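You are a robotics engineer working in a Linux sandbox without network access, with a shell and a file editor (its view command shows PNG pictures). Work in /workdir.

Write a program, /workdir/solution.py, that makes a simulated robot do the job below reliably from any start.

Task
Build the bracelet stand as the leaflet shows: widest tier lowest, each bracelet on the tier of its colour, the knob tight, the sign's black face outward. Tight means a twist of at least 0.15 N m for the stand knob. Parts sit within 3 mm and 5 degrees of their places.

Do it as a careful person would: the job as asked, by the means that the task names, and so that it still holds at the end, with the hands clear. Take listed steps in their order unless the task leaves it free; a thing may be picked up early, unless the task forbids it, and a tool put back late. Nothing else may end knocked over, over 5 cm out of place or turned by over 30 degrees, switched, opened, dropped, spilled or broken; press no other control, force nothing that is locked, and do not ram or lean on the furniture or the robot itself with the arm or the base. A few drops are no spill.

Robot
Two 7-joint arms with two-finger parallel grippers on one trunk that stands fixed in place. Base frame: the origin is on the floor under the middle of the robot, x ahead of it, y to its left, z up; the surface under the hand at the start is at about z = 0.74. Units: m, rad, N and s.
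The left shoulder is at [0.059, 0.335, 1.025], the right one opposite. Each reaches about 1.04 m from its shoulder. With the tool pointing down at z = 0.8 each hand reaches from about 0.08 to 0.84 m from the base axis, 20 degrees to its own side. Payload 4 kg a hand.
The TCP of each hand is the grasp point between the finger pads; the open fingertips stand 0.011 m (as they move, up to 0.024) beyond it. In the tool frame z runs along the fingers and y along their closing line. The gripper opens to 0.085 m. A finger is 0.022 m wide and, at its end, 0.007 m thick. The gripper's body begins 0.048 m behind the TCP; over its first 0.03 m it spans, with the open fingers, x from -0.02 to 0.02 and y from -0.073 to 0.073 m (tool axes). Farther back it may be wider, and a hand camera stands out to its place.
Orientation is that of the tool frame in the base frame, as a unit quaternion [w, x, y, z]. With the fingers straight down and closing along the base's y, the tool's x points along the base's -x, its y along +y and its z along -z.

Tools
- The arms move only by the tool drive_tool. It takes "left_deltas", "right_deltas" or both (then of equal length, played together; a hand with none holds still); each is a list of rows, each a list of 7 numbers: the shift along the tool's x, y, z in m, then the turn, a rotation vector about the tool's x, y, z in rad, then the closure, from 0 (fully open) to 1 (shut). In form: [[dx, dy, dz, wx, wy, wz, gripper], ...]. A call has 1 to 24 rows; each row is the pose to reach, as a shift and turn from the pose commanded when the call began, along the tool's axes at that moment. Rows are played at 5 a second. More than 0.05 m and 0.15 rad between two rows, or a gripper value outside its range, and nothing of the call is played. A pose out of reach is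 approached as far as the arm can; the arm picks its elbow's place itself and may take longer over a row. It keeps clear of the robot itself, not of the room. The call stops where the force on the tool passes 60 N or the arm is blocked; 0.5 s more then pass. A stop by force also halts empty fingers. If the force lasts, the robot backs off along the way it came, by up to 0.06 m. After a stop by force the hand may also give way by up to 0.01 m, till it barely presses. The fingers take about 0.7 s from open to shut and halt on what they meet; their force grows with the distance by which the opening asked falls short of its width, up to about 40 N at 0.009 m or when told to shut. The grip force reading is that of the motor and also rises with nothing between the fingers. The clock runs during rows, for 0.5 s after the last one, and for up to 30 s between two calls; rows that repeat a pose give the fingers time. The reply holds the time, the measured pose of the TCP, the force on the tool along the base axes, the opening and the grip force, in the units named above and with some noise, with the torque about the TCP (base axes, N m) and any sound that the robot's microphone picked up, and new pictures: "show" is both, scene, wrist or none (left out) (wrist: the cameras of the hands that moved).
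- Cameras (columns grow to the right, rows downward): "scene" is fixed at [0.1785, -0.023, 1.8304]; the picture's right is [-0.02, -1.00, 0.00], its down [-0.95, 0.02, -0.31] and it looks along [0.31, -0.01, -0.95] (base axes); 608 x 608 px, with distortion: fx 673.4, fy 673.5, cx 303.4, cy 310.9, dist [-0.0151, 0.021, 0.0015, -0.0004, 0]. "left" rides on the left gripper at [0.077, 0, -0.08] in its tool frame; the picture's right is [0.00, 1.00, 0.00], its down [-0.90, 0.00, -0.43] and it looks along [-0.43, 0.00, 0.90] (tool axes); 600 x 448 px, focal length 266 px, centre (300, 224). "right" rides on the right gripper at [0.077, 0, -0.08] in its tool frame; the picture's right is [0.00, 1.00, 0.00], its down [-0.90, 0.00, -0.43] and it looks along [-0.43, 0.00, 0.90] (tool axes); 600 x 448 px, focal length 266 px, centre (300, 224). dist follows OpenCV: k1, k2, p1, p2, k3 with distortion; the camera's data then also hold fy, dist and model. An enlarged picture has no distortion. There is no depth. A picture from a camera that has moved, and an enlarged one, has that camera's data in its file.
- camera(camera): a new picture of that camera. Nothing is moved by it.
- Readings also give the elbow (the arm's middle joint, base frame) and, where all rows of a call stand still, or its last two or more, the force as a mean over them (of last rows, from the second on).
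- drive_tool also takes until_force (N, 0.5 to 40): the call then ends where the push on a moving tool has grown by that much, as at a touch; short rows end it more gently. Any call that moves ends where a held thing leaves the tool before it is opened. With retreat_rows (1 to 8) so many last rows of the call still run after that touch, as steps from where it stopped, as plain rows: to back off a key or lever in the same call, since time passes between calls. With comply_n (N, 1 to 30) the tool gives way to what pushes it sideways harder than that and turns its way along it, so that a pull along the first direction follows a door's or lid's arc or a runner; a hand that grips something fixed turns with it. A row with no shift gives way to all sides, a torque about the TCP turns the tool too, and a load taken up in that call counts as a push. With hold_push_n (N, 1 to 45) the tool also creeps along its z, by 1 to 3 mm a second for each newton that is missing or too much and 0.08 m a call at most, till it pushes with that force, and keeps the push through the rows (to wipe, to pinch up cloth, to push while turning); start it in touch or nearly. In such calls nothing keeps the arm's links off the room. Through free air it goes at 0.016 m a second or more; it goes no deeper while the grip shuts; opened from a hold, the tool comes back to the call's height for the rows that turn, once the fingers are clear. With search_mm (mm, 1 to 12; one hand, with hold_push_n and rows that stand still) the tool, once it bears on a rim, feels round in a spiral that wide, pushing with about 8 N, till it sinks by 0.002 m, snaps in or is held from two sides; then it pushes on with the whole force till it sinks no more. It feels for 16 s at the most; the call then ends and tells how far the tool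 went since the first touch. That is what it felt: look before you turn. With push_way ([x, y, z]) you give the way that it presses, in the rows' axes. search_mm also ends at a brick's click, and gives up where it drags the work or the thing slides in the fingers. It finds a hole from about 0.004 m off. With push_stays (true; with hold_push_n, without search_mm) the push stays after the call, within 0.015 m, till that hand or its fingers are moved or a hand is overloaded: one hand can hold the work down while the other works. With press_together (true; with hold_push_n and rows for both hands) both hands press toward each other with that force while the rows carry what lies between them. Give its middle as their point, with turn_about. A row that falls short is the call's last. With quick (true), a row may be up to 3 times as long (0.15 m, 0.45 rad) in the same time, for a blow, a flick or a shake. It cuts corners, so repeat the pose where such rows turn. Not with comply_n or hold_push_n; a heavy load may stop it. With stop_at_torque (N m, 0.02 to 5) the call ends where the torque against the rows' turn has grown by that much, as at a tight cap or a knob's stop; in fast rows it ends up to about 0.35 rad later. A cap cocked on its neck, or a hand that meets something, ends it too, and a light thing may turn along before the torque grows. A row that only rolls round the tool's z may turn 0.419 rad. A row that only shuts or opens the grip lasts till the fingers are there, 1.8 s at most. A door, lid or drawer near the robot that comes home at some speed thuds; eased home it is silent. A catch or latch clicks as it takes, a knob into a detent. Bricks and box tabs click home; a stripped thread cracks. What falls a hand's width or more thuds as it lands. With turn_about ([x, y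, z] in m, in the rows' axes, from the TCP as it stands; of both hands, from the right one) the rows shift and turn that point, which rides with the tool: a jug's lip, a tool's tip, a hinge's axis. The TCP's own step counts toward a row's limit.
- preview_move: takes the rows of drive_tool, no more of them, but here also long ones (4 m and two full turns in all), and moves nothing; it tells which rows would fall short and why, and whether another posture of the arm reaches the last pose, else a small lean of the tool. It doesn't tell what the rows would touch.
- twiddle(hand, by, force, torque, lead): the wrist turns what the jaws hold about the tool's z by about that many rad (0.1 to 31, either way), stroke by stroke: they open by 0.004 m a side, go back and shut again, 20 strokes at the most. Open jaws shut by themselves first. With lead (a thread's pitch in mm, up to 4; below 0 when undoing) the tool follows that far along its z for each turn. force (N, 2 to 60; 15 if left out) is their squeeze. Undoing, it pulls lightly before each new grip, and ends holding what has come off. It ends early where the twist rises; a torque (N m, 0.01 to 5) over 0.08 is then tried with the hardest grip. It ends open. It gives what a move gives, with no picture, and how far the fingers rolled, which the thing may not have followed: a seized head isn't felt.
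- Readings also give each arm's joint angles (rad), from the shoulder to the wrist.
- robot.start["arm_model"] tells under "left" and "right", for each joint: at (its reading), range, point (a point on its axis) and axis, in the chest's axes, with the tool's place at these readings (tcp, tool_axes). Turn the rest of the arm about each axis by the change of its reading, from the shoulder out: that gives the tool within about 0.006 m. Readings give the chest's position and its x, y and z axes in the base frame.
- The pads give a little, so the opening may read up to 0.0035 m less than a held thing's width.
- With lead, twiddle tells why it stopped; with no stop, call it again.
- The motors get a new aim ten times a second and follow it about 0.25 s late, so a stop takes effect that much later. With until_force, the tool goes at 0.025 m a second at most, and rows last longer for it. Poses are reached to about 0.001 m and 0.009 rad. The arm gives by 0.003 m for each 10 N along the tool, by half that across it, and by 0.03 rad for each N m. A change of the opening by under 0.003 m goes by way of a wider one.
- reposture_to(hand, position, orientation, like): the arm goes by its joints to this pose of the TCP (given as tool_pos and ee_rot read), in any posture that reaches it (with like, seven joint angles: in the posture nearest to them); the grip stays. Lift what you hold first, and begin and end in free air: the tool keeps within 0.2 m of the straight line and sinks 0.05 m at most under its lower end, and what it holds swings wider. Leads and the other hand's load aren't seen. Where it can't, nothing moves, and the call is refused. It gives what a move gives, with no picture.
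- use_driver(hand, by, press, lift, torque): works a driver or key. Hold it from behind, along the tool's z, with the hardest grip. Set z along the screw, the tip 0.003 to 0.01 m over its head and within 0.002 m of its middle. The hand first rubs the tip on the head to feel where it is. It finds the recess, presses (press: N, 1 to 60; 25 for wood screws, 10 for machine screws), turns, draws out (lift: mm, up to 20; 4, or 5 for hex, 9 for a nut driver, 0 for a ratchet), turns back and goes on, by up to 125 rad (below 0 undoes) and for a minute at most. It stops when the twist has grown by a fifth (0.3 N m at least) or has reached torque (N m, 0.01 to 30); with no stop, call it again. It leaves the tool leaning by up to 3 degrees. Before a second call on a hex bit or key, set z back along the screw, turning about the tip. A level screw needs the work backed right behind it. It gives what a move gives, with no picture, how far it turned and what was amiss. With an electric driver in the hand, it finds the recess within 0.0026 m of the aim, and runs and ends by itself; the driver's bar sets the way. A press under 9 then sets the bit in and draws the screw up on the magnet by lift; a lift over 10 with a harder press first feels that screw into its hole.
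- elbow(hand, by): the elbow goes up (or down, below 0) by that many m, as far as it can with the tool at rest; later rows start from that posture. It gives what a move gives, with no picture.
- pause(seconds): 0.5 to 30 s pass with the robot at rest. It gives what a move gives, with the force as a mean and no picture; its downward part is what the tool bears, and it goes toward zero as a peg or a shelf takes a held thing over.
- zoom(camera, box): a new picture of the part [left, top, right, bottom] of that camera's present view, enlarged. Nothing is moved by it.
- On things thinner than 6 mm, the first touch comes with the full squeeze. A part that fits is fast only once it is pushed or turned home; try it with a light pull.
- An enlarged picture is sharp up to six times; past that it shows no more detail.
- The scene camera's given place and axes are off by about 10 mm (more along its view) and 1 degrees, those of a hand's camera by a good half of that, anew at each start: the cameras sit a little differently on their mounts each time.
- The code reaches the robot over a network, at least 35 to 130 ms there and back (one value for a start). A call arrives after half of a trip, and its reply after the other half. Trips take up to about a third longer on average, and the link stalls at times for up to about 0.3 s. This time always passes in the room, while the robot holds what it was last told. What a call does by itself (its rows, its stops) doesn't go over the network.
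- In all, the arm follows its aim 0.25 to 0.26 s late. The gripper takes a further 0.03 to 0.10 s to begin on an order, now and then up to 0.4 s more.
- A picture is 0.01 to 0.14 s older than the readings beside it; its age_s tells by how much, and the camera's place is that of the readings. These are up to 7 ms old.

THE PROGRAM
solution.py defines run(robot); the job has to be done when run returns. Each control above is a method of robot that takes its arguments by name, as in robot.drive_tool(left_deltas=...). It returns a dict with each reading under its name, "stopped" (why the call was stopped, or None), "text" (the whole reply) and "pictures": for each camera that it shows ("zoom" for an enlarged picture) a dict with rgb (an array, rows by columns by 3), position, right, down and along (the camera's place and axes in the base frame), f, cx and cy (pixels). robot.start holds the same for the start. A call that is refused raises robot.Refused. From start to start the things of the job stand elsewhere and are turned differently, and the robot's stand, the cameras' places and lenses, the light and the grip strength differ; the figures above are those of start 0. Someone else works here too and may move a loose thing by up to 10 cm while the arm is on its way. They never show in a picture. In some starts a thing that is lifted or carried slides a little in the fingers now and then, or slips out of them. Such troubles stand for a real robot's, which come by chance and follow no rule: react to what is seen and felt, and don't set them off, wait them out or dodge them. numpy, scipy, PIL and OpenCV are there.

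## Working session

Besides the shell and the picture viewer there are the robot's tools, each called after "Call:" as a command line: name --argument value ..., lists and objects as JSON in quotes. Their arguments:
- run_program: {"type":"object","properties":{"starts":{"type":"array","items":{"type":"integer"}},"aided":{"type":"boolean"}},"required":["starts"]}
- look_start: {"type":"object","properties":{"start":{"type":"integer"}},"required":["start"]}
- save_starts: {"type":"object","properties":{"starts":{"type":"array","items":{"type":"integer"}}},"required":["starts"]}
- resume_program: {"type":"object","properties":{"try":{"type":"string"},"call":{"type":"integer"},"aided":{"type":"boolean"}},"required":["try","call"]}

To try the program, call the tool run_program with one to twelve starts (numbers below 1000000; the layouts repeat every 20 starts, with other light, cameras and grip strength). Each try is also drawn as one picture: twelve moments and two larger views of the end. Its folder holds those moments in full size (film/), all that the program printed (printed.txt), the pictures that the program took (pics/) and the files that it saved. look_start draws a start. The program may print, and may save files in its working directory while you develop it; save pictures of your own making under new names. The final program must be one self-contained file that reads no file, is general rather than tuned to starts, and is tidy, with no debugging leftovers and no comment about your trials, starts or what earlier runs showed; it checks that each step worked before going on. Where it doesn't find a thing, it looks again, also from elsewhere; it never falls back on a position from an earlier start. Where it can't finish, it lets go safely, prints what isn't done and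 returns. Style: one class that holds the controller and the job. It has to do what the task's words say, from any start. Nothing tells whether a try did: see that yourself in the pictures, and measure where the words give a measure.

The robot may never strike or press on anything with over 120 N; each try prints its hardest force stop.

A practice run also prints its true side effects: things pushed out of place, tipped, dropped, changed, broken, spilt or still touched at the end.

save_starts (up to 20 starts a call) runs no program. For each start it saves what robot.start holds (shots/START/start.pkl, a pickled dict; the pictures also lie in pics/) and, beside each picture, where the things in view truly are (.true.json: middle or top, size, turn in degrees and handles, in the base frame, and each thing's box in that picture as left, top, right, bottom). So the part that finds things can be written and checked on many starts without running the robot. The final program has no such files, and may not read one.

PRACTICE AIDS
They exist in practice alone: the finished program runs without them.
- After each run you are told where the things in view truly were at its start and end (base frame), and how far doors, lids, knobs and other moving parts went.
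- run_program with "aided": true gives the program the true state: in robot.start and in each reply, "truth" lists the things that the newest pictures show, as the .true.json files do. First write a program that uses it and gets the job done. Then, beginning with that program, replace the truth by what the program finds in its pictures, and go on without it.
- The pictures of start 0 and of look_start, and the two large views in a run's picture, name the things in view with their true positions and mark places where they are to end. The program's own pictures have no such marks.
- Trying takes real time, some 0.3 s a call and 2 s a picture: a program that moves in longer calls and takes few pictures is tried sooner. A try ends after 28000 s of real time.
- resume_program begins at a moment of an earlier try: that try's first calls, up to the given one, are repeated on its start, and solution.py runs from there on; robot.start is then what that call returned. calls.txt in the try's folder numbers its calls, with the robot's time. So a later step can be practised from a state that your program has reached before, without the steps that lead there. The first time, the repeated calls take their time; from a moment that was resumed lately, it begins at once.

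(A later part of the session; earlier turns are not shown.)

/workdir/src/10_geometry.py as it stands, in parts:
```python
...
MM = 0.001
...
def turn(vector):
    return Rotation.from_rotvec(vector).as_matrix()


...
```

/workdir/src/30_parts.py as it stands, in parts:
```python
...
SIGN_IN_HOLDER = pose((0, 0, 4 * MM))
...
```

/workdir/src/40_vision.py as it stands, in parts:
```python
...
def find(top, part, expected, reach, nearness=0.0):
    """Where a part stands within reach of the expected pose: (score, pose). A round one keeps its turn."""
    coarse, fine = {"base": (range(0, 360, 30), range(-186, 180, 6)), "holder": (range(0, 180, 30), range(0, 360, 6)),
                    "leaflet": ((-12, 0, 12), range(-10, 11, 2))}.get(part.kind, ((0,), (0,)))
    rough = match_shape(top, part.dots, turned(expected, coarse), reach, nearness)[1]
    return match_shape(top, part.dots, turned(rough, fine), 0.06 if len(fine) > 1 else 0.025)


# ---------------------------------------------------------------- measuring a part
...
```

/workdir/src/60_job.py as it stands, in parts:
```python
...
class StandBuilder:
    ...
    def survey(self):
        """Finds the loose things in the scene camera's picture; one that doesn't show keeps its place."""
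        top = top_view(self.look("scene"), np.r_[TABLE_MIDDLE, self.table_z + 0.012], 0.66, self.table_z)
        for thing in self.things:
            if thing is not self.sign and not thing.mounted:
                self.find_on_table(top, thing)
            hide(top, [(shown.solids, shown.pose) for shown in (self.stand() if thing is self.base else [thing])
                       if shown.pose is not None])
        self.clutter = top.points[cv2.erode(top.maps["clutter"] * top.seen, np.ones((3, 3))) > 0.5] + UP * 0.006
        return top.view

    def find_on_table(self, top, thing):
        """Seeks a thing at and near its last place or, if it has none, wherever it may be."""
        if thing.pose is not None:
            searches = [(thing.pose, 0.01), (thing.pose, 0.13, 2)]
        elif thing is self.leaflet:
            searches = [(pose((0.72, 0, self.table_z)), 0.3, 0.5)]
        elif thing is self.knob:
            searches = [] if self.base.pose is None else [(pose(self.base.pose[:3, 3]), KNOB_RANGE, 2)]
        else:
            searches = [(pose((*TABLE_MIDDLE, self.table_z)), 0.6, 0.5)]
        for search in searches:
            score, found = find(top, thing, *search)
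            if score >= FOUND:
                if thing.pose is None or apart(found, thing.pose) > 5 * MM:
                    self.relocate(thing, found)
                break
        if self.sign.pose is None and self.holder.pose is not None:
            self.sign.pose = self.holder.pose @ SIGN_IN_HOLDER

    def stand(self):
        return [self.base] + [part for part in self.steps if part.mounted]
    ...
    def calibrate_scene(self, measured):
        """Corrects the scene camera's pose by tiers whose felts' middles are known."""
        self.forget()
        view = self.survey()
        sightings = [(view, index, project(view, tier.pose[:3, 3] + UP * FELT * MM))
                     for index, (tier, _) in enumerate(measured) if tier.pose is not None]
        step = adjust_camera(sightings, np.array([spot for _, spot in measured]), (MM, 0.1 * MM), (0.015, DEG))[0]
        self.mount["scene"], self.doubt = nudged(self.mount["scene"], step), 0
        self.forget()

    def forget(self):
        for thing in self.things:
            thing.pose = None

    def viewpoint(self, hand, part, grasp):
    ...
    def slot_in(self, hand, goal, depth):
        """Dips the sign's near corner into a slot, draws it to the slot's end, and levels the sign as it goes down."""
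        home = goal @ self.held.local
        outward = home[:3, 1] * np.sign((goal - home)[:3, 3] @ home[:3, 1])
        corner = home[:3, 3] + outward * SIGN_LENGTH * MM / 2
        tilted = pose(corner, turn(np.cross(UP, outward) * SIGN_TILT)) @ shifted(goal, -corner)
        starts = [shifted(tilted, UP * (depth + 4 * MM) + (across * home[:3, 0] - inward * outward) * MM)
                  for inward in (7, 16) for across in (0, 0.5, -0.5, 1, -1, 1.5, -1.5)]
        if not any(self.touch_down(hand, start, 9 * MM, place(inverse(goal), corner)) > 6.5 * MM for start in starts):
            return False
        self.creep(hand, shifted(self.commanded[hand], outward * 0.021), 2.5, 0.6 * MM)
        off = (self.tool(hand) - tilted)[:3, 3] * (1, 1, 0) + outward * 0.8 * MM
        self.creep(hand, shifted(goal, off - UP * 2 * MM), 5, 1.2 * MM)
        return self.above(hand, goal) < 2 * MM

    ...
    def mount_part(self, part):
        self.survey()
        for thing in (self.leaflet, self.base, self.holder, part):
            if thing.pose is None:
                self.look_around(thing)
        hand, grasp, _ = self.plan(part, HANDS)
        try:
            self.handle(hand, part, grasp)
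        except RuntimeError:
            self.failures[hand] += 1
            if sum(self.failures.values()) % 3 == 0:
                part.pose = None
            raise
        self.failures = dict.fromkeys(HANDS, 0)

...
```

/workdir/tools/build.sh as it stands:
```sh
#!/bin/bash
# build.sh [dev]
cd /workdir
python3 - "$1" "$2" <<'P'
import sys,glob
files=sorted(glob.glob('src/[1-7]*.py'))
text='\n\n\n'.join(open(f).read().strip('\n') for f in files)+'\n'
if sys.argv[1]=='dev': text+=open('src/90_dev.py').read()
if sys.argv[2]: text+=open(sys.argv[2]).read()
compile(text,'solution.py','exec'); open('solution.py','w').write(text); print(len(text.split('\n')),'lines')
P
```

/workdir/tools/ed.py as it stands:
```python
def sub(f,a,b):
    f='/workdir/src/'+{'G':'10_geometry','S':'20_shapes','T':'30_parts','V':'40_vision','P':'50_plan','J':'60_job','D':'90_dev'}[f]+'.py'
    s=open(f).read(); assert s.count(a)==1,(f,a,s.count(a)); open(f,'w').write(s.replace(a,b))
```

```bash
cd /workdir && ls runs && for d in runs/016* runs/017*; do echo "-- $d"; grep -E 'creep|slot_in|touch_down' $d/dev.txt | awk '/slot_in/{print prev2; print prev; print} {prev2=prev; prev=$0}' | cut -c1-150 | head -12; done
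```

```text
002_start1
003_start0
004_start0
005_start0
006_start1
007_start0
008_start0
009_start0
010_start0
011_start0
012_start2
012_start3
013_start10
013_start11
013_start12
013_start13
013_start18
013_start19
013_start4
013_start5
013_start6
013_start7
013_start8
013_start9
016_start10
016_start15
016_start17
016_start4
016_start5
016_start8
017_start10
017_start17
017_start4
017_start8
-- runs/016_start10
  88  198.2 creep True left [430.3 37.8 806.4] w4.4 F[1.1 -0.5 0.0]
  89  201.0 creep True left [429.9 32.8 799.3] w4.4 F[1.2 -2.0 1.1]
  89  201.0 slot_in True off [0.1 0.3 0.0]
 103  217.5 creep True left [429.8 39.8 807.3] w4.2 F[0.0 -1.0 -0.3]
 104  220.3 creep True left [429.7 35.0 799.2] w4.2 F[0.6 -2.7 0.9]
 104  220.3 slot_in True off [0.0 -1.1 0.0]
 116  236.3 creep True left [430.1 41.1 807.5] w4.6 F[-0.4 -0.2 1.0]
 117  239.0 creep False left [430.3 35.4 799.7] w4.6 F[0.2 0.6 2.3]
 117  239.0 slot_in True off [0.3 1.8 0.0]
 133  258.4 creep True left [430.9 41.0 806.6] w4.8 F[-1.8 0.0 -0.5]
 134  261.2 creep True left [430.9 36.0 799.6] w4.5 F[-0.4 0.2 -0.1]
 134  261.2 slot_in True off [0.2 -0.1 0.1]
-- runs/016_start15
  90  196.7 creep True left [421.7 -9.7 807.8] w4.5 F[-0.1 -0.6 0.2]
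  91  199.5 creep True left [421.8 -14.8 800.9] w5.0 F[-0.5 -1.1 0.5]
  91  199.5 slot_in True off [0.6 0.7 -0.2]
 104  215.1 creep True left [422.0 -8.6 808.9] w4.7 F[1.3 -0.8 0.3]
 105  217.9 creep True left [421.6 -14.1 801.0] w4.7 F[0.7 -0.8 1.7]
 105  217.9 slot_in True off [0.2 -1.4 -0.2]
 123  239.7 creep True left [422.2 -6.4 808.6] w4.6 F[1.3 -1.5 0.6]
 124  242.1 creep False left [421.8 -12.1 801.1] w4.6 F[0.9 -2.8 1.5]
 124  242.1 slot_in True off [-0.1 2.4 -0.6]
 137  258.9 creep True left [422.2 -5.6 808.3] w4.6 F[1.6 -0.6 0.2]
 138  261.6 creep True left [422.5 -11.0 801.1] w4.6 F[-0.3 1.0 1.0]
 138  261.6 slot_in True off [-0.0 0.6 -0.3]
-- runs/016_start17
 112  211.3 creep True right [450.7 -95.6 832.5] w4.8 F[-0.9 -0.6 -0.2]
 112  211.3 touch_down sank 3.2 off [-0.8 -0.0]
 112  211.3 slot_in False off [-1.3 -5.1 12.2]
 125  227.2 creep True right [453.3 -95.8 827.4] w4.4 F[1.8 -1.4 -0.6]
 126  229.3 creep True right [454.0 -91.0 823.1] w4.4 F[0.9 0.4 -0.2]
 126  229.3 slot_in False off [1.3 -3.4 3.0]
 147  254.5 creep True right [454.5 -96.4 829.1] w4.8 F[0.2 0.6 0.2]
 148  257.4 creep True right [454.7 -89.7 822.2] w4.4 F[0.2 2.7 1.5]
 148  257.4 slot_in True off [1.7 0.9 0.9]
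 162  274.6 creep True right [454.0 -96.9 830.0] w4.4 F[0.6 0.3 -0.4]
 163  277.4 creep True right [453.8 -91.6 823.5] w4.4 F[-0.6 -0.4 0.6]
 163  277.4 slot_in True off [1.0 -4.2 1.6]
-- runs/016_start4
 145  327.9 creep True right [557.8 -65.6 798.0] w4.6 F[0.7 0.6 0.2]
 146  329.9 creep False right [557.3 -59.9 793.7] w4.6 F[0.4 1.7 4.6]
 146  329.9 slot_in True off [0.4 -0.8 -0.1]
 153  347.5 creep True right [557.5 -65.2 797.6] w4.9 F[1.5 0.0 -0.9]
 154  349.2 creep True right [557.2 -63.3 796.8] w4.9 F[1.4 1.2 0.0]
 154  349.2 slot_in False off [0.3 -4.2 3.0]
-- runs/016_start5
  84  198.1 creep True right [430.0 -88.7 807.2] w4.4 F[-0.9 0.4 0.4]
  85  200.7 creep True right [430.4 -84.0 800.7] w4.4 F[0.2 1.9 0.7]
  85  200.7 slot_in True off [0.6 -1.6 0.2]
 105  224.7 creep True right [430.4 -88.4 808.9] w4.8 F[0.1 0.3 -0.9]
 106  227.4 creep True right [430.4 -83.7 801.7] w4.8 F[0.4 0.6 0.6]
 106  227.4 slot_in True off [0.5 -2.0 1.2]
 123  247.6 creep True right [430.1 -91.0 809.7] w4.4 F[0.0 0.3 -0.2]
 124  250.6 creep True right [430.3 -85.3 802.4] w4.6 F[0.0 -0.1 0.5]
 124  250.6 slot_in True off [-0.1 1.2 0.2]
 164  298.3 creep True right [429.9 -92.4 810.2] w4.5 F[-0.8 0.3 0.3]
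 165  301.2 creep True right [430.3 -86.7 802.4] w4.5 F[-0.5 -0.2 1.4]
 165  301.2 slot_in True off [-1.1 -0.7 -0.1]
-- runs/016_start8
  94  195.3 creep True left [379.3 -10.8 808.3] w4.3 F[0.1 -0.4 0.4]
  95  197.9 creep False left [379.5 -16.8 800.6] w4.3 F[0.5 -0.7 3.3]
  95  197.9 slot_in True off [0.0 0.1 -0.0]
 113  218.6 creep True left [380.6 -10.3 808.2] w4.5 F[-0.4 -1.7 0.6]
 114  221.2 creep True left [380.6 -15.4 800.8] w4.5 F[0.1 -1.6 1.0]
 114  221.2 slot_in True off [0.5 -0.7 -0.0]
 132  243.3 creep True left [380.0 -9.9 808.9] w4.4 F[-0.8 -0.6 0.4]
 133  246.4 creep True left [381.1 -16.4 800.8] w4.4 F[-0.8 0.7 0.2]
 133  246.4 slot_in True off [1.1 1.6 0.1]
 146  262.2 creep True left [381.2 -8.4 808.8] w4.2 F[-1.5 -0.7 -0.1]
 147  264.8 creep False left [380.9 -13.6 800.7] w5.0 F[-0.9 -1.8 1.4]
 147  264.8 slot_in True off [-0.2 0.9 0.0]
-- runs/017_start10
  87  201.7 creep True left [429.6 39.1 806.8] w4.4 F[-0.8 -1.0 0.2]
  88  204.1 creep False left [430.3 32.7 801.2] w4.4 F[1.0 -0.7 1.9]
  88  204.1 slot_in True off [0.7 0.1 0.1]
 111  232.6 creep True left [429.7 40.2 808.0] w4.3 F[-0.6 -0.4 -0.4]
 112  235.4 creep True left [429.9 34.5 801.4] w4.3 F[-0.7 -0.6 1.0]
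 112  235.4 slot_in True off [-0.2 -4.3 0.5]
 129  259.7 creep True left [430.5 40.4 808.1] w4.5 F[-1.4 -0.4 0.6]
 130  262.5 creep True left [430.8 35.4 801.4] w4.5 F[0.5 0.1 1.5]
 130  262.5 slot_in True off [0.9 6.2 0.3]
 145  285.5 creep True left [657.7 114.4 798.5] w4.5 F[1.4 -1.8 -0.3]
 146  287.7 creep False left [657.9 108.0 793.4] w4.5 F[-0.8 -2.4 2.6]
 146  287.7 slot_in True off [-0.2 1.0 -0.2]
-- runs/017_start17
  94  200.0 creep True right [453.9 -97.9 807.1] w4.6 F[-0.4 0.5 0.2]
  95  202.6 creep True right [453.3 -92.3 800.3] w4.6 F[-0.4 2.4 0.9]
  95  202.6 slot_in True off [-0.3 -0.4 -0.3]
 118  231.3 creep True right [454.1 -99.3 808.2] w4.6 F[-0.3 0.6 -0.6]
 119  234.1 creep True right [454.6 -93.9 800.1] w4.6 F[0.2 0.7 0.9]
 119  234.1 slot_in True off [1.1 -5.7 -0.2]
 138  256.3 creep True right [454.8 -99.0 807.8] w4.4 F[-1.0 0.1 0.6]
 139  257.8 creep True right [454.9 -96.2 805.7] w4.9 F[-3.2 -1.1 0.2]
 139  257.8 slot_in False off [0.1 1.4 5.0]
 157  282.9 creep True right [657.4 -14.2 797.5] w4.4 F[-0.8 1.0 0.2]
 158  285.0 creep False right [658.2 -8.0 793.2] w4.4 F[-0.3 2.3 3.0]
 158  285.0 slot_in True off [0.3 -1.0 0.1]
-- runs/017_start4
  91  218.7 creep True right [477.3 -58.5 805.5] w4.3 F[1.1 -0.4 0.8]
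  92  221.1 creep False right [477.3 -64.2 799.0] w4.3 F[0.5 -2.2 3.1]
  92  221.1 slot_in True off [-0.3 1.0 0.3]
 126  266.8 creep True right [477.9 -58.3 804.8] w4.6 F[-1.4 -0.6 -0.8]
 127  269.6 creep True right [477.4 -64.0 798.3] w4.4 F[-0.3 -0.8 0.2]
 127  269.6 slot_in True off [-0.3 5.9 0.3]
 140  287.2 creep True right [477.2 -58.1 804.9] w4.6 F[-0.4 -1.9 -0.4]
 141  289.6 creep False right [477.2 -64.1 798.0] w4.6 F[-0.5 -2.4 2.4]
 141  289.6 slot_in True off [-0.2 -4.2 -0.5]
 159  317.6 creep True right [557.9 -58.8 796.5] w4.5 F[0.8 -2.0 2.4]
 160  319.0 creep True right [557.4 -58.3 796.5] w4.5 F[0.5 -0.2 0.3]
 160  319.0 slot_in False off [-0.8 -1.2 6.1]
-- runs/017_start8
  94  196.8 creep True left [380.2 -10.4 807.5] w4.4 F[0.0 -0.7 0.0]
  95  199.5 creep True left [381.0 -16.5 800.5] w4.5 F[-0.9 -0.4 1.0]
  95  199.5 slot_in True off [0.9 1.0 0.2]
 111  219.8 creep True left [379.7 -10.7 806.8] w4.1 F[-0.3 -0.6 0.7]
 112  223.0 creep True left [380.2 -17.0 799.9] w4.1 F[-0.1 2.0 -0.2]
 112  223.0 slot_in True off [0.2 -4.2 0.2]
 128  245.2 creep True left [379.8 -10.0 806.2] w4.5 F[0.8 -0.7 0.1]
 129  247.6 creep False left [380.7 -16.6 799.6] w4.5 F[0.3 1.5 2.4]
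 129  247.6 slot_in True off [0.9 5.5 -0.2]
 149  275.9 creep True left [608.4 64.3 796.4] w4.7 F[-1.4 -0.1 -0.6]
 150  278.0 creep False left [608.8 58.5 791.6] w4.7 F[-1.3 1.2 4.0]
 150  278.0 slot_in True off [0.4 0.5 -0.4]
```

```bash
cd /workdir && cat exp/short.py; cat tools/events.py; cat tools/show.py; cat tools/dev.py; cat /tmp/yaw.py
```

```text
_slot=StandBuilder.slot_in
def slot_in(self,hand,goal,depth):
    if getattr(self,'tested',0): return _slot(self,hand,goal,depth)
    self.tested=1; home=goal@self.held.local
    for dx,dy in ((0,0),(0,5),(0,-5)):
        say('#### inject',dx,dy)
        r=_slot(self,hand,shifted(goal,home[:3,:3]@np.array([dx,dy,0])*MM),depth)
        truth_now(self,self.sign,self.base); say('#### result',dx,dy,r,err(self.sign,self.sign.pose))
        self.rise(hand,0.02); self.square_up(hand); self.measure_stand(hand,self.look(hand),self.sign)
        goal=self.placing(self.sign.seat); self.rise(hand,0.005)
    self.rise(hand,0.02)
    raise RuntimeError('test of put_back')
StandBuilder.slot_in=slot_in
_thread=StandBuilder.start_thread
def start_thread(self,hand,goal):
    off=np.random.default_rng(int(self.base.pose[0,3]*1e3)).normal(0,1.0,3)*(1,1,0); say('#### knob inject',r1(off))
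    return _thread(self,hand,shifted(goal,off*MM))
StandBuilder.start_thread=start_thread
_tight=StandBuilder.tighten
def tighten(self,hand):
    r=_tight(self,hand); w=self.tiers[4]
    truth_now(self,self.knob,w,self.base); self.grip(hand,0)
    s=self.spin(hand,self.tool(hand)[:3,3],-25*DEG,0.5*DEG,stop_at_torque=0.15)
    say('#### torque test',s,r1(self.readings[hand+'_ft_torque'],2)); truth_now(self,self.knob,w,self.base)
    return r
StandBuilder.tighten=tighten
def experiment(b):
    w=b.tiers[4]
    for p in (w,b.disc,b.knob): p.seat=shifted(p.seat,-UP*4*TIER_PITCH*MM)
    b.disc.least_share=0.1
    b.steps=[b.sign,w,b.disc,b.knob]; b.build()
exec(open('/workdir/tools/dev.py').read())
import sys
for d in sorted(glob.glob('/workdir/runs/%s*'%sys.argv[1])):
    D=load(os.path.basename(d)); last={}; out=[]
    for e in D['log']:
        r=e['reply']
        for t in r.get('truth') or []:
            c=np.array(t['centre']); o=last.get(t['name'])
            if o is not None and np.linalg.norm(c-o)>0.012 and t['foot_top_z'][0]<0.745 and last[t['name'],'z']<0.745:
                out.append('%d %s %dmm'%(e['n'],t['name'].replace(' sample',''),np.linalg.norm(c-o)*1e3))
            last[t['name']]=c; last[t['name'],'z']=t['foot_top_z'][0]
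        if 'heard' in r['text'] or 'left the tool' in r['text']: out.append('%d <%s>'%(e['n'],'thud' if 'thud' in r['text'] else 'left' if 'left the' in r['text'] else 'sound'))
    print(os.path.basename(d),'; '.join(out))
exec(open('/workdir/tools/dev.py').read())
import sys
D=load(sys.argv[1]); a,b=int(sys.argv[2]),int(sys.argv[3]); name=sys.argv[4]
for e in D['log']:
    if a<=e['n']<=b and e['control'] not in('camera','zoom','pause') :
        r=e['reply']; h=e['args'].get('hand') or ('left' if 'left_deltas' in e['args'] else 'right')
        print(e['n'],e['control'][:5],len(e['args'].get(h+'_deltas',[])),*[k[:5] for k in e['args'] if 'deltas' not in k and e['control']=='drive_tool'],r1(np.array(r[h+'_tool_pos'])*1e3),'w%.1f'%(r[h+'_grip_width']*1e3),r1(r[h+'_force'],0),(r['stopped'] or '')[:20],*[(t['centre'],t['yaw'],t['tilt']) for t in (r.get('truth') or []) if name in t['name']])
import pickle,json,time,glob
exec(''.join(open(f).read() for f in sorted(glob.glob('/workdir/src/[1-7]*.py'))))
TN=lambda p:{'base':'stand base','knob':'stand knob','sign':'size sign','sign holder':'size sign','leaflet':'bracelet stand leaflet'}.get(p.name,p.name.replace(' bracelet',' sample bracelet'))
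def truepose(p,t):
    y=np.radians(t['yaw']); c=np.array([*t['centre'][:2],t['foot_top_z'][0]])
    if p.kind in('base','sign','holder','leaflet'): y+=np.pi/2
    T=upright(c,y)
    if p.kind=='base': T=T@pose((0.019,0,0))
    if p.kind=='bracelet': T=T@pose((-0.0022,0,0.002))
    if p.kind=='leaflet': T=T@pose((-0.0965,0,0))
    if p.kind=='holder': T=T@pose((0,0,-0.004))
    return T
def overlay(view,items,scale=1,white=200):
    im=np.clip(view.rgb*(white if view.rgb.max()<10 else 1),0,255).astype(np.uint8)
    im=cv2.resize(im,None,fx=scale,fy=scale,interpolation=cv2.INTER_CUBIC)
    for part,frame,col in items:
        v=visible(view,part.solids,part.edges.points,frame,part.edges.outline)
        for p in project(view,place(frame,part.edges.points[v])):
            cv2.circle(im,tuple(int(x) for x in np.round((p+0.5)*scale-0.5)),0 if scale<2 else 1,col,-1)
    return im
def save(name,im): cv2.imwrite(name,im[...,::-1])
def sheet(name,ims,cols):
    h=max(i.shape[0] for i in ims); w=max(i.shape[1] for i in ims); rows=-(-len(ims)//cols)
    S=np.zeros((rows*h,cols*w,3),np.uint8)
    for k,i in enumerate(ims): S[k//cols*h:k//cols*h+i.shape[0],k%cols*w:k%cols*w+i.shape[1]]=i
    save(name,S)
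def label(im,s): cv2.putText(im,s,(3,14),0,0.5,(255,0,0),1); return im
PARTS={p.name:p for p in [make_base(),make_disc(),make_knob(),make_sign(),make_holder()]+[make_tier(i) for i in range(5)]+[make_bracelet(i) for i in range(5)]}
import os
def load(run):
    d=sorted(glob.glob(f'/workdir/runs/{run}*'),key=len)[0]; D=pickle.load(open(d+'/log.pkl','rb'))
    files=sorted((f for f in glob.glob(d+'/pics/*.png') if not os.path.basename(f).startswith('000')),key=lambda f:int(os.path.basename(f).split('_')[0]))
    ns=[e['n'] for e in D['log'] if e['control'] in('camera','zoom')]
    D['files']=dict(zip(ns[::-1],files[::-1]))
    for f in D['fits']: f['file']=D['files'].get(f['n'])
    return D
def view_of(f): return Record(rgb=cv2.imread(f['file'])[...,::-1].astype(np.float32)+1,channels={},**f['view'])
def r1(v,k=1): return '['+' '.join('%.*f'%(k,x) for x in np.ravel(v))+']'
def crop(view,items,point,rad,size=400):
    c=project(view,point); r=rad*pixels_per_metre(view,point); k=size/(2*r)
    M=np.array([[k,0,size/2-k*c[0]],[0,k,size/2-k*c[1]]]); im=cv2.warpAffine(np.clip(view.rgb,0,255).astype(np.uint8),M,(size,size),flags=cv2.INTER_CUBIC)
    for part,frame,col in items:
        v=visible(view,part.solids,part.edges.points,frame,part.edges.outline)
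        for p in project(view,place(frame,part.edges.points[v]))*k+M[:,2]: cv2.circle(im,tuple(int(round(x)) for x in p),1,col,-1)
    return im
def scatter(x,y,c=None,name='',size=380):
    im=np.full((size,size,3),255,np.uint8); x,y=np.array(x,float),np.array(y,float)
    X=30+(x-x.min())/(np.ptp(x)+1e-9)*(size-40); Y=size-25-(y-y.min())/(np.ptp(y)+1e-9)*(size-50)
    C=cv2.applyColorMap(np.uint8((c-c.min())/(np.ptp(c)+1e-9)*255)[:,None],cv2.COLORMAP_JET)[:,0,::-1] if c is not None else np.zeros((len(x),3))
    for a,b,k in zip(X,Y,C): cv2.circle(im,(int(a),int(b)),2,tuple(int(v) for v in k),-1)
    cv2.putText(im,'%s x %.2f..%.2f y %.2f..%.2f'%(name,x.min(),x.max(),y.min(),y.max()),(3,14),0,0.4,(0,0,0),1); return im
exec(open('/workdir/tools/dev.py').read())
import sys
for d in sorted(glob.glob('/workdir/runs/013*')+glob.glob('/workdir/runs/012*')):
    D=pickle.load(open(d+'/log.pkl','rb')); T={}; first={}
    def rel(T):
        B=truepose(PARTS['base'],T['stand base']); o={}
        for n,p in PARTS.items():
            if p.kind in('tier','bracelet') and TN(p) in T:
                r=inverse(B@p.seat)@truepose(p,T[TN(p)])
                if np.linalg.norm(r[:3,3])<0.006: o[n]=round(np.degrees(wrapped(yaw_of(r),2*np.pi/p.repeats)))
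        return o
    pre=None
    for e in D['log']:
        t=e['reply'].get('truth') or []
        for x in (t if isinstance(t,list) else t['things']): T[x['name']]=x
        if 'stand base' not in T: continue
        if e['control']=='twiddle' and pre is None: pre=rel(T)
        if t:
            for k,v in rel(T).items(): first.setdefault(k,v)
    last=rel(T); f=lambda o,k:' '.join('%3s'%o.get(c+k,'-') for c in TIER_COLOURS) if o else ''
    print(d[-11:].ljust(12),'pre T',f(pre,' tier'),'B',f(pre,' bracelet'),'| end T',f(last,' tier'),'B',f(last,' bracelet'))
```

```bash
cd /workdir && python3 tools/events.py 01[2367] 2>&1 | cut -c1-260; grep -n -B12 -A8 'slipped' runs/017_start17/dev.txt | cut -c1-170 | head -60
```

```text
012_start2 291 white tier 89mm
012_start3 
013_start10 418 <thud>
013_start11 11 yellow tier 71mm
013_start12 
013_start13 
013_start18 433 <thud>
013_start19 
013_start4 61 purple tier 17mm; 62 purple tier 63mm; 464 <left>
013_start5 
013_start6 408 stand knob 85mm
013_start7 447 long post 20mm
013_start8 
013_start9 
016_start10 
016_start15 
016_start17 
016_start4 
016_start5 
016_start8 
017_start10 
017_start17 323 <left>
017_start4 353 stand base 23mm; 467 stand base 12mm
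017_start8 
241- 311  536.8 plan knob: right yaw -50 lean 0 seat -150
242- 314  547.6    fit knob pic 314 share 0.74 moved [-0.1 -0.3 -0.0] err[0.2 -1.1 -0.1] yaw+6.0 tilt 0/0
243- 314  547.6    fit knob pic 314 share 0.74 moved [-0.1 -0.3 -0.0] err[0.2 -1.1 -0.1] yaw+6.0 tilt 0/0
244- 315  547.6    fit knob pic 315 share 0.81 moved [0.3 0.7 -0.0] err[0.5 -0.5 -0.1] yaw+6.0 tilt 0/0
245- 315  547.6 measure knob err[0.5 -0.5 -0.1] yaw+6.0 tilt 0/0
246- 315  547.6 plan knob: right yaw -80 lean 0 seat -150
247- 318  552.8    fit knob pic 318 share 0.67 moved [-0.1 0.5 -0.0] err[0.4 -0.0 -0.1] yaw+6.0 tilt 0/0
248- 319  554.1 settle left [0.4 0.3 -0.4] 0.16 deg
249- 320  555.8 creep False right [652.9 -282.2 770.0] w47.2 F[0.4 -0.6 -0.4]
250- 321  557.0 grip right [654.1 -282.2 770.1] w28.0 F[0.0 0.3 1.0] gf 22
251- 322  559.0 creep False right [653.4 -280.3 795.5] w28.0 F[0.0 -0.2 -0.3]
252- 323  561.7    drive_tool says: stopped in row 9 (right hand): the held thing left the tool; the commanded pose is now the measured one
253: 323  561.7 !! play it slipped out of the fingers
254- 325  568.2 ==== begin knob cpu 101 real 901
255- 327  569.3 survey off: [('base', 40), ('sign holder', 224), ('sign', 125), ('white tier', 40), ('top disc', 40), ('knob', 7)] clutter 4341
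256- 327  569.3 plan knob: right yaw -40 lean 0 seat -165
257- 330  580.2    fit knob pic 330 share 0.67 moved [0.4 -0.6 -0.0] err[-0.6 0.4 7.6] yaw-1.0 tilt 0/52
258- 330  580.2    fit knob pic 330 share 0.62 moved [0.4 1.4 -0.0] err[-0.6 0.4 7.6] yaw-1.0 tilt 0/52
259- 331  580.2    fit knob pic 331 share 0.62 moved [0.0 0.3 -0.0] err[-0.6 0.7 7.6] yaw-1.0 tilt 0/52
260- 331  580.2 measure knob err[-0.6 0.7 7.6] yaw-1.0 tilt 0/52
261- 331  580.2 plan knob: right yaw -50 lean 0 seat -165
```

```bash
cd /workdir && sed -n 261,330p runs/017_start17/dev.txt | cut -c1-150; python3 tools/show.py 013_start4 455 475 "knob" | cut -c1-200; python3 tools/show.py 013_start10 405 422 "knob" | cut -c1-200;  python3 tools/show.py 013_start18 420 436 "knob" | cut -c1-200
```

```text
 331  580.2 plan knob: right yaw -50 lean 0 seat -165
 334  585.1    fit knob pic 334 share 0.65 moved [0.9 -1.4 -0.0] err[0.4 -0.7 7.6] yaw-1.0 tilt 0/52
 335  586.2 settle left [0.3 -0.3 0.0] 0.19 deg
 336  587.9 creep False right [630.3 -232.1 769.1] w47.2 F[-0.2 0.5 0.2]
 337  589.1 grip right [630.3 -232.3 769.2] w28.3 F[0.4 -1.0 0.2] gf 22
 338  591.0 creep False right [631.8 -232.5 793.6] w28.3 F[-0.4 -0.2 -0.7]
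 341  595.0    fit knob pic 341 share 0.65 moved [2.0 -1.1 0.6] err[0.9 -1.5 8.9] yaw-1.2 tilt 0/53
 341  595.0 measure_held local [-0.2 0.0 29.6] lean 0.2
 341  595.0    fit base pic 341 share 1.00 moved [2.8 -2.2 0.1] err[-38.0 -4.5 -0.2] yaw+179.6 tilt 0/0
 341  595.0    fit top disc pic 341 share 0.05 moved [0.7 0.4 -0.0] err[-36.5 -4.7 -0.2] yaw+2.6 tilt 0/0
 341  595.0 !! measure_stand the stand isn't where it was
 343  601.5 creep True right [630.1 -232.4 769.3] w28.3 F[0.3 0.0 1.3]
 344  602.5 grip right [630.0 -232.4 769.3] w47.2 F[-0.8 0.0 0.2] gf 0
 347  611.5 ==== begin knob cpu 110 real 962
 349  612.5 survey off: [('base', 40), ('sign holder', 224), ('sign', 125), ('white tier', 40), ('top disc', 40), ('knob', 7)] clutter 4350
 349  612.5 plan knob: right yaw -40 lean 0 seat -165
 352  623.9    fit knob pic 352 share 0.61 moved [0.5 0.3 -0.0] err[-0.1 0.0 7.6] yaw-2.0 tilt 0/52
 352  623.9    fit knob pic 352 share 0.61 moved [0.5 0.3 -0.0] err[-0.1 0.0 7.6] yaw-2.0 tilt 0/52
 353  623.9    fit knob pic 353 share 0.61 moved [0.1 0.0 -0.0] err[0.0 0.1 7.6] yaw-2.0 tilt 0/52
 353  623.9 measure knob err[0.0 0.1 7.6] yaw-2.0 tilt 0/52
 353  623.9 plan knob: right yaw -40 lean 0 seat -165
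 356  628.8    fit knob pic 356 share 0.71 moved [0.2 -0.8 -0.0] err[0.2 -0.8 7.6] yaw-2.0 tilt 0/52
 357  630.0 settle left [1.5 -0.1 0.3] 0.12 deg
 358  631.7 creep False right [630.2 -231.3 768.9] w47.2 F[0.5 0.2 -0.2]
 359  632.9 grip right [631.0 -231.3 769.1] w29.1 F[0.0 -0.6 0.6] gf 22
 360  633.9 grip right [631.0 -231.3 769.2] w47.3 F[-0.7 -0.2 -0.1] gf 0
 361  635.0 !! pick the fingers didn't close on it
 363  641.6 ==== begin knob cpu 118 real 1002
 365  642.6 survey off: [('sign holder', 224), ('knob', 7)] clutter 4331
 365  642.6 plan knob: left yaw 130 lean 24 seat -15
 369  657.7    fit knob pic 369 share 0.52 moved [0.7 0.7 -0.0] err[-0.3 -0.2 7.6] yaw-3.0 tilt 0/52
 369  657.7    fit knob pic 369 share 0.52 moved [0.7 0.7 -0.0] err[-0.3 -0.2 7.6] yaw-3.0 tilt 0/52
 370  657.7    fit knob pic 370 share 0.51 moved [0.1 -0.3 -0.0] err[-0.2 -0.4 7.6] yaw-3.0 tilt 0/52
 370  657.7 measure knob err[-0.2 -0.4 7.6] yaw-3.0 tilt 0/52
 370  657.7 plan knob: left yaw 130 lean 24 seat -15
 373  662.5    fit knob pic 373 share 0.46 moved [0.0 -0.5 -0.0] err[-0.2 -1.0 7.6] yaw-3.0 tilt 0/52
 375  664.7 settle left [0.2 -0.4 1.1] 0.24 deg
 376  666.5 creep False left [627.2 -223.8 769.7] w47.3 F[-0.1 1.2 0.5]
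 377  667.6 grip left [627.3 -225.1 770.6] w28.1 F[-0.1 -0.7 1.7] gf 21
 378  669.7 creep False left [627.5 -224.1 794.6] w28.1 F[0.1 0.1 -0.2]
 381  674.9    fit knob pic 381 share 0.50 moved [-0.2 0.4 -0.2] err[-1.2 0.7 7.3] yaw-2.1 tilt 0/54
 381  674.9 measure_held local [-5.7 0.0 31.4] lean 0.3
 381  674.9    fit base pic 381 share 1.00 moved [0.8 -3.8 -0.1] err[-0.1 -0.1 -0.5] yaw-0.4 tilt 0/0
 381  674.9    fit top disc pic 381 share 0.32 moved [-0.7 0.6 0.0] err[0.1 -0.3 -0.5] yaw+2.6 tilt 0/0
 382  677.6 #### knob inject [0.5 0.4 0.0]
 386  681.4 settle left [-0.1 -0.3 0.5] 0.34 deg
 387  683.1 creep True left [523.6 -46.0 856.3] w28.1 F[-0.5 0.0 -1.0]
 387  683.1 touch_down sank 3.7 off [-0.2 -1.0]
 394  689.8 settle left [-0.2 -0.3 -0.5] 0.23 deg
 395  691.6 creep True left [527.9 -43.6 855.6] w28.1 F[0.1 -0.1 0.6]
 395  691.6 touch_down sank 4.4 off [-0.6 -1.2]
 399  695.4 settle left [0.3 0.0 -0.3] 0.30 deg
 400  697.1 creep True left [530.7 -42.9 856.8] w28.1 F[0.2 -0.4 0.3]
 400  697.1 touch_down sank 3.2 off [0.6 -0.5]
 409  705.8 settle left [-0.3 0.3 -0.1] 0.28 deg
 410  707.6 creep True left [527.5 -42.4 856.0] w28.1 F[0.9 0.3 -0.4]
 410  707.6 touch_down sank 4.0 off [0.6 -0.2]
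 412  709.5 settle left [0.1 -0.3 -0.6] 0.19 deg
 413  711.4 creep True left [529.5 -43.5 856.5] w28.1 F[-0.9 0.6 0.6]
 413  711.4 touch_down sank 3.5 off [0.3 0.0]
 416  714.3 settle left [0.1 0.0 -0.6] 0.19 deg
 417  716.2 creep True left [527.7 -41.0 855.6] w28.1 F[0.3 -0.3 0.5]
 417  716.2 touch_down sank 4.4 off [0.0 -0.1]
 420  719.1 settle left [0.2 -0.2 1.3] 0.21 deg
 421  721.4 creep True left [527.8 -43.9 855.9] w28.1 F[0.8 -0.5 0.0]
 421  721.4 touch_down sank 4.1 off [0.1 -0.4]
 430  730.0 settle left [0.2 -0.7 -0.7] 0.35 deg
 431  731.9 creep True left [529.8 -42.1 856.7] w28.1 F[-0.8 -0.3 -1.0]
 431  731.9 touch_down sank 3.3 off [0.4 -1.0]
 435  735.7 settle left [0.1 -0.4 0.5] 0.47 deg
455 drive 7 [496.3 -213.1 814.4] w47.0 [-0 1 -0]  ([0.496, -0.213, 0.75], 6.0, 0)
458 drive 1 [495.5 -214.7 789.6] w47.0 [0 0 0]  ([0.496, -0.213, 0.75], 6.0, 0)
459 drive 2 [497.2 -211.6 791.3] w47.0 [-0 -1 -0]  ([0.496, -0.213, 0.75], 6.0, 0)
460 drive 2 [496.0 -213.1 791.5] w47.0 [-1 -0 -0]  ([0.496, -0.213, 0.75], 6.0, 0)
461 drive 6 until [495.6 -211.3 769.8] w47.0 [0 -1 0]  ([0.496, -0.213, 0.75], 6.0, 0)
462 drive 1 [495.6 -211.4 769.8] w27.7 [1 0 -1]  ([0.496, -0.213, 0.751], 6.0, 0)
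463 drive 1 [494.4 -211.6 800.8] w20.6 [0 0 -1]  ([0.495, -0.214, 0.75], 10.0, 0)
464 drive 7 [496.3 -210.9 847.3] w11.1 [0 0 1] stopped in row 3 (ri ([0.495, -0.214, 0.75], 10.0, 0)
465 repos 0 [329.8 -549.8 1100.0] w11.1 [-0 1 -1]  ([0.495, -0.214, 0.75], 10.0, 0)
468 drive 18 [595.5 96.7 925.7] w85.3 [-0 -0 -1]  ([0.495, -0.214, 0.75], 10.0, 0)
469 drive 15 [506.6 -201.0 837.7] w85.3 [1 0 0]  ([0.495, -0.214, 0.75], 10.0, 0)
473 drive 7 [495.6 -209.8 816.5] w47.1 [-0 1 0]  ([0.495, -0.214, 0.75], 10.0, 0)
405 drive 4 until [511.3 2.2 990.7] w27.9 [-0 1 -0]  ([0.512, 0.002, 0.972], -50.0, 1)
406 drive 9 until [511.5 2.8 986.8] w27.9 [0 0 1] stopped in row 5 (ri ([0.512, 0.002, 0.968], -50.0, 1)
407 drive 3 hold_ searc push_ [511.7 4.0 986.8] w27.9 [-0 -1 7]  ([0.512, 0.003, 0.968], -50.0, 2)
408 drive 1 [511.4 2.6 1008.3] w27.9 [1 0 -2]  ([0.512, 0.002, 0.99], -50.0, 1)
409 drive 6 [555.0 -58.7 1057.4] w27.9 [-0 -0 -1]  ([0.555, -0.059, 1.039], -50.0, 1)
412 drive 3 [511.5 4.8 1005.5] w27.9 [0 -1 0]  ([0.512, 0.004, 0.987], -50.0, 2)
413 drive 4 until [511.8 4.3 991.3] w27.9 [-1 -0 0]  ([0.512, 0.004, 0.973], -50.0, 2)
414 drive 8 until [511.6 4.6 986.7] w27.9 [-0 0 1] stopped in row 5 (ri ([0.512, 0.004, 0.968], -50.0, 2)
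415 drive 3 hold_ searc push_ [512.4 5.9 986.6] w27.9 [-1 -1 7]  ([0.513, 0.005, 0.968], -50.0, 2)
416 drive 14 hold_ push_ [517.1 4.9 986.5] w27.9 [1 -1 6]  ([0.517, 0.004, 0.968], -136.0, 2)
417 drive 3 until [516.7 4.8 986.7] w27.9 [1 -1 1] stopped in row 3 (ri ([0.516, 0.004, 0.968], -136.0, 2)
418 drive 1 [516.6 4.9 986.5] w39.1 [1 -1 -0]  ([0.532, 0.103, 0.754], 77.0, 88)
419 drive 2 [513.5 2.5 981.1] w39.1 [0 -0 0]  ([0.533, 0.112, 0.753], 67.0, 84)
420 drive 2 [512.6 0.8 981.2] w39.1 [-1 0 -1]  ([0.533, 0.112, 0.753], 67.0, 84)
421 twidd 0 [512.7 0.8 981.7] w0.0 [0 -0 2] the jaws are shut, a ([0.533, 0.112, 0.753], 67.0, 84)
422 drive 1 [512.6 0.5 980.9] w47.4 [0 1 -0]  ([0.533, 0.112, 0.753], 67.0, 84)
421 drive 15 [618.2 -549.5 839.9] w85.2 [0 0 1]  ([0.421, -0.051, 0.957], 52.0, 0)
425 drive 6 [613.6 -530.4 815.0] w47.1 [1 0 0]  ([0.421, -0.051, 0.957], 52.0, 0)
428 drive 1 [614.0 -530.2 793.4] w47.1 [-0 0 -0]  ([0.421, -0.051, 0.957], 52.0, 0)
429 drive 2 [611.7 -530.1 790.5] w47.1 [-0 0 -0]  ([0.421, -0.051, 0.957], 52.0, 0)
430 drive 6 until [612.3 -529.0 769.3] w47.1 [1 -1 -0]  ([0.421, -0.051, 0.957], 52.0, 0)
431 drive 1 [612.4 -529.0 769.2] w27.7 [0 0 -0]  ([0.421, -0.051, 0.957], 52.0, 0)
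432 drive 1 [611.9 -528.0 799.5] w27.7 [0 -0 -1]  ([0.421, -0.051, 0.957], 52.0, 0)
433 drive 18 [545.9 -131.4 1028.0] w11.4 [-2 2 2] stopped in row 17 (r ([0.421, -0.051, 0.957], 52.0, 0)
434 drive 2 [547.8 -134.7 1096.1] w11.4 [-0 -0 -0]  ([0.421, -0.051, 0.957], 52.0, 0)
435 repos 0 [330.2 -550.1 1099.4] w11.4 [0 0 -0]  ([0.421, -0.051, 0.957], 52.0, 0)
```

```bash
cd /workdir && python3 - <<'E'
exec(open('tools/ed.py').read())
sub('J','outward * 0.021), 2.5, 0.6 * MM)','outward * 0.021), 4, 0.6 * MM)')
sub('V','''    """Where a part stands within reach of the expected pose: (score, pose). A round one keeps its turn."""
    coarse, fine = {"base": (range(0, 360, 30), range(-186, 180, 6)), "holder": (range(0, 180, 30), range(0, 360, 6)),
                    "leaflet": ((-12, 0, 12), range(-10, 11, 2))}.get(part.kind, ((0,), (0,)))
''','''    """Where a part stands within reach of the expected pose: (score, pose). A round one keeps its turn."""
    coarse = fine = (0,)
    if part.kind in ("base", "holder") and part.pose is None:
        coarse, fine = range(0, 360, 30), range(-186, 180, 6)
    elif part.kind in ("base", "leaflet"):
        coarse, fine = range(-24, 25, 12), range(-9, 10, 3)
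''')
sub('J','''            if thing is not self.sign and not thing.mounted:
                self.find_on_table(top, thing)
''','''            fast = thing.mounted or thing is self.sign or (thing is self.holder and thing.pose is not None)
            if not fast:
                self.find_on_table(top, thing)
''')
sub('J','''        if self.sign.pose is None and self.holder.pose is not None:
            self.sign.pose = self.holder.pose @ SIGN_IN_HOLDER

    def stand(self):''','''        if thing is self.holder and thing.pose is not None:
            self.sign.pose = thing.pose @ SIGN_IN_HOLDER

    def stand(self):''')
sub('J','''            if sum(self.failures.values()) % 3 == 0:
                part.pose = None
''','''            if sum(self.failures.values()) % 3 == 0:
                self.forget(self.things if part is self.steps[0] else [part])
''')
sub('J','''    def forget(self):
        for thing in self.things:
            thing.pose = None
''','''    def forget(self, things):
        """Has these things sought anew all over the table; the sign is found by its holder."""
        for thing in things + [self.holder] * (self.sign in things):
            thing.pose = None
''')
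sub('J','''        self.forget()
        view = self.survey()''','''        self.forget(self.things)
        view = self.survey()''')
sub('J','''step), 0
        self.forget()
''','''step), 0
        self.forget(self.things)
''')
E
grep -n "pose = None\|None, None" src/60_job.py; cat tools/surveytest.py | head -40
```

```text
89:            self.held.part.pose, self.held = None, None
296:            thing.pose = None
496:        self.held, self.knob.pose = None, self.base.pose @ self.knob.seat
exec(open('/workdir/tools/dev.py').read())
import sys
class R:
    class Refused(Exception): pass
    def __init__(s,S): s.start=S
    def pause(s,**k): return {}
    def camera(s,camera): return {'pictures':s.start['pictures']}
for s in eval(sys.argv[1]):
    S=pickle.load(open(f'/workdir/shots/{s}/start.pkl','rb')); b=StandBuilder(R(S))
    T={t['name']:t for t in json.load(open(f'/workdir/shots/{s}/pics/000_scene.true.json'))['things']}
    b.survey(); out=[]; offs={}
    for p in b.things:
        t=T.get(TN(p))
        if p.pose is None: out.append(p.name+(' none' if t else ' none(hidden)'))
        elif t is None: out.append(p.name+' ghost')
        else: offs[p.name]=(p.pose-truepose(p,t))[:2,3]*1e3
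    m=np.median(list(offs.values()),0)
    out+=['%s off %.0f'%(n,np.linalg.norm(o-m)) for n,o in offs.items() if np.linalg.norm(o-m)>(40 if n=='leaflet' else 15)]
    print(s,r1(m,0),out,flush=True)
```

```bash
cd /workdir && python3 - <<'E'
exec(open('tools/ed.py').read())
sub('J','''            fast = thing.mounted or thing is self.sign or (thing is self.holder and thing.pose is not None)
            if not fast:
                self.find_on_table(top, thing)
''','''            if not thing.mounted:
                self.find_on_table(top, thing)
''')
sub('J','''        if thing is self.holder and thing.pose is not None:
            self.sign.pose = thing.pose @ SIGN_IN_HOLDER

''','''
''')
sub('J','''        if thing.pose is not None:
            searches = [(thing.pose, 0.01), (thing.pose, 0.13, 2)]
''','''        if thing is self.sign:
            searches = []
            if thing.pose is None and self.holder.pose is not None:
                thing.pose = self.holder.pose @ SIGN_IN_HOLDER
        elif thing.pose is not None:
            searches = [] if thing is self.holder else [(thing.pose, 0.01), (thing.pose, 0.13, 2)]
''')
E
sed -n '/def survey/,/def stand(/p' src/60_job.py; tools/build.sh dev && timeout 500 python3 tools/surveytest.py "range(0,6)"
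```

```text
    def survey(self):
        """Finds the loose things in the scene camera's picture; one that doesn't show keeps its place."""
        top = top_view(self.look("scene"), np.r_[TABLE_MIDDLE, self.table_z + 0.012], 0.66, self.table_z)
        for thing in self.things:
            if not thing.mounted:
                self.find_on_table(top, thing)
            hide(top, [(shown.solids, shown.pose) for shown in (self.stand() if thing is self.base else [thing])
                       if shown.pose is not None])
        self.clutter = top.points[cv2.erode(top.maps["clutter"] * top.seen, np.ones((3, 3))) > 0.5] + UP * 0.006
        return top.view

    def find_on_table(self, top, thing):
        """Seeks a thing at and near its last place or, if it has none, wherever it may be."""
        if thing is self.sign:
            searches = []
            if thing.pose is None and self.holder.pose is not None:
                thing.pose = self.holder.pose @ SIGN_IN_HOLDER
        elif thing.pose is not None:
            searches = [] if thing is self.holder else [(thing.pose, 0.01), (thing.pose, 0.13, 2)]
        elif thing is self.leaflet:
            searches = [(pose((0.72, 0, self.table_z)), 0.3, 0.5)]
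        elif thing is self.knob:
            searches = [] if self.base.pose is None else [(pose(self.base.pose[:3, 3]), KNOB_RANGE, 2)]
        else:
            searches = [(pose((*TABLE_MIDDLE, self.table_z)), 0.6, 0.5)]
        for search in searches:
            score, found = find(top, thing, *search)
            if score >= FOUND:
                if thing.pose is None or apart(found, thing.pose) > 5 * MM:
                    self.relocate(thing, found)
                break

    def stand(self):
1581 lines
0 [2 -16] ['leaflet ghost', 'purple bracelet none']
1 [-1 -1] []
2 [-30 29] []
3 [-17 2] ['leaflet ghost', 'white tier none']
4 [-24 34] ['leaflet none(hidden)']
5 [3 15] ['white bracelet none', 'leaflet off 61']
```

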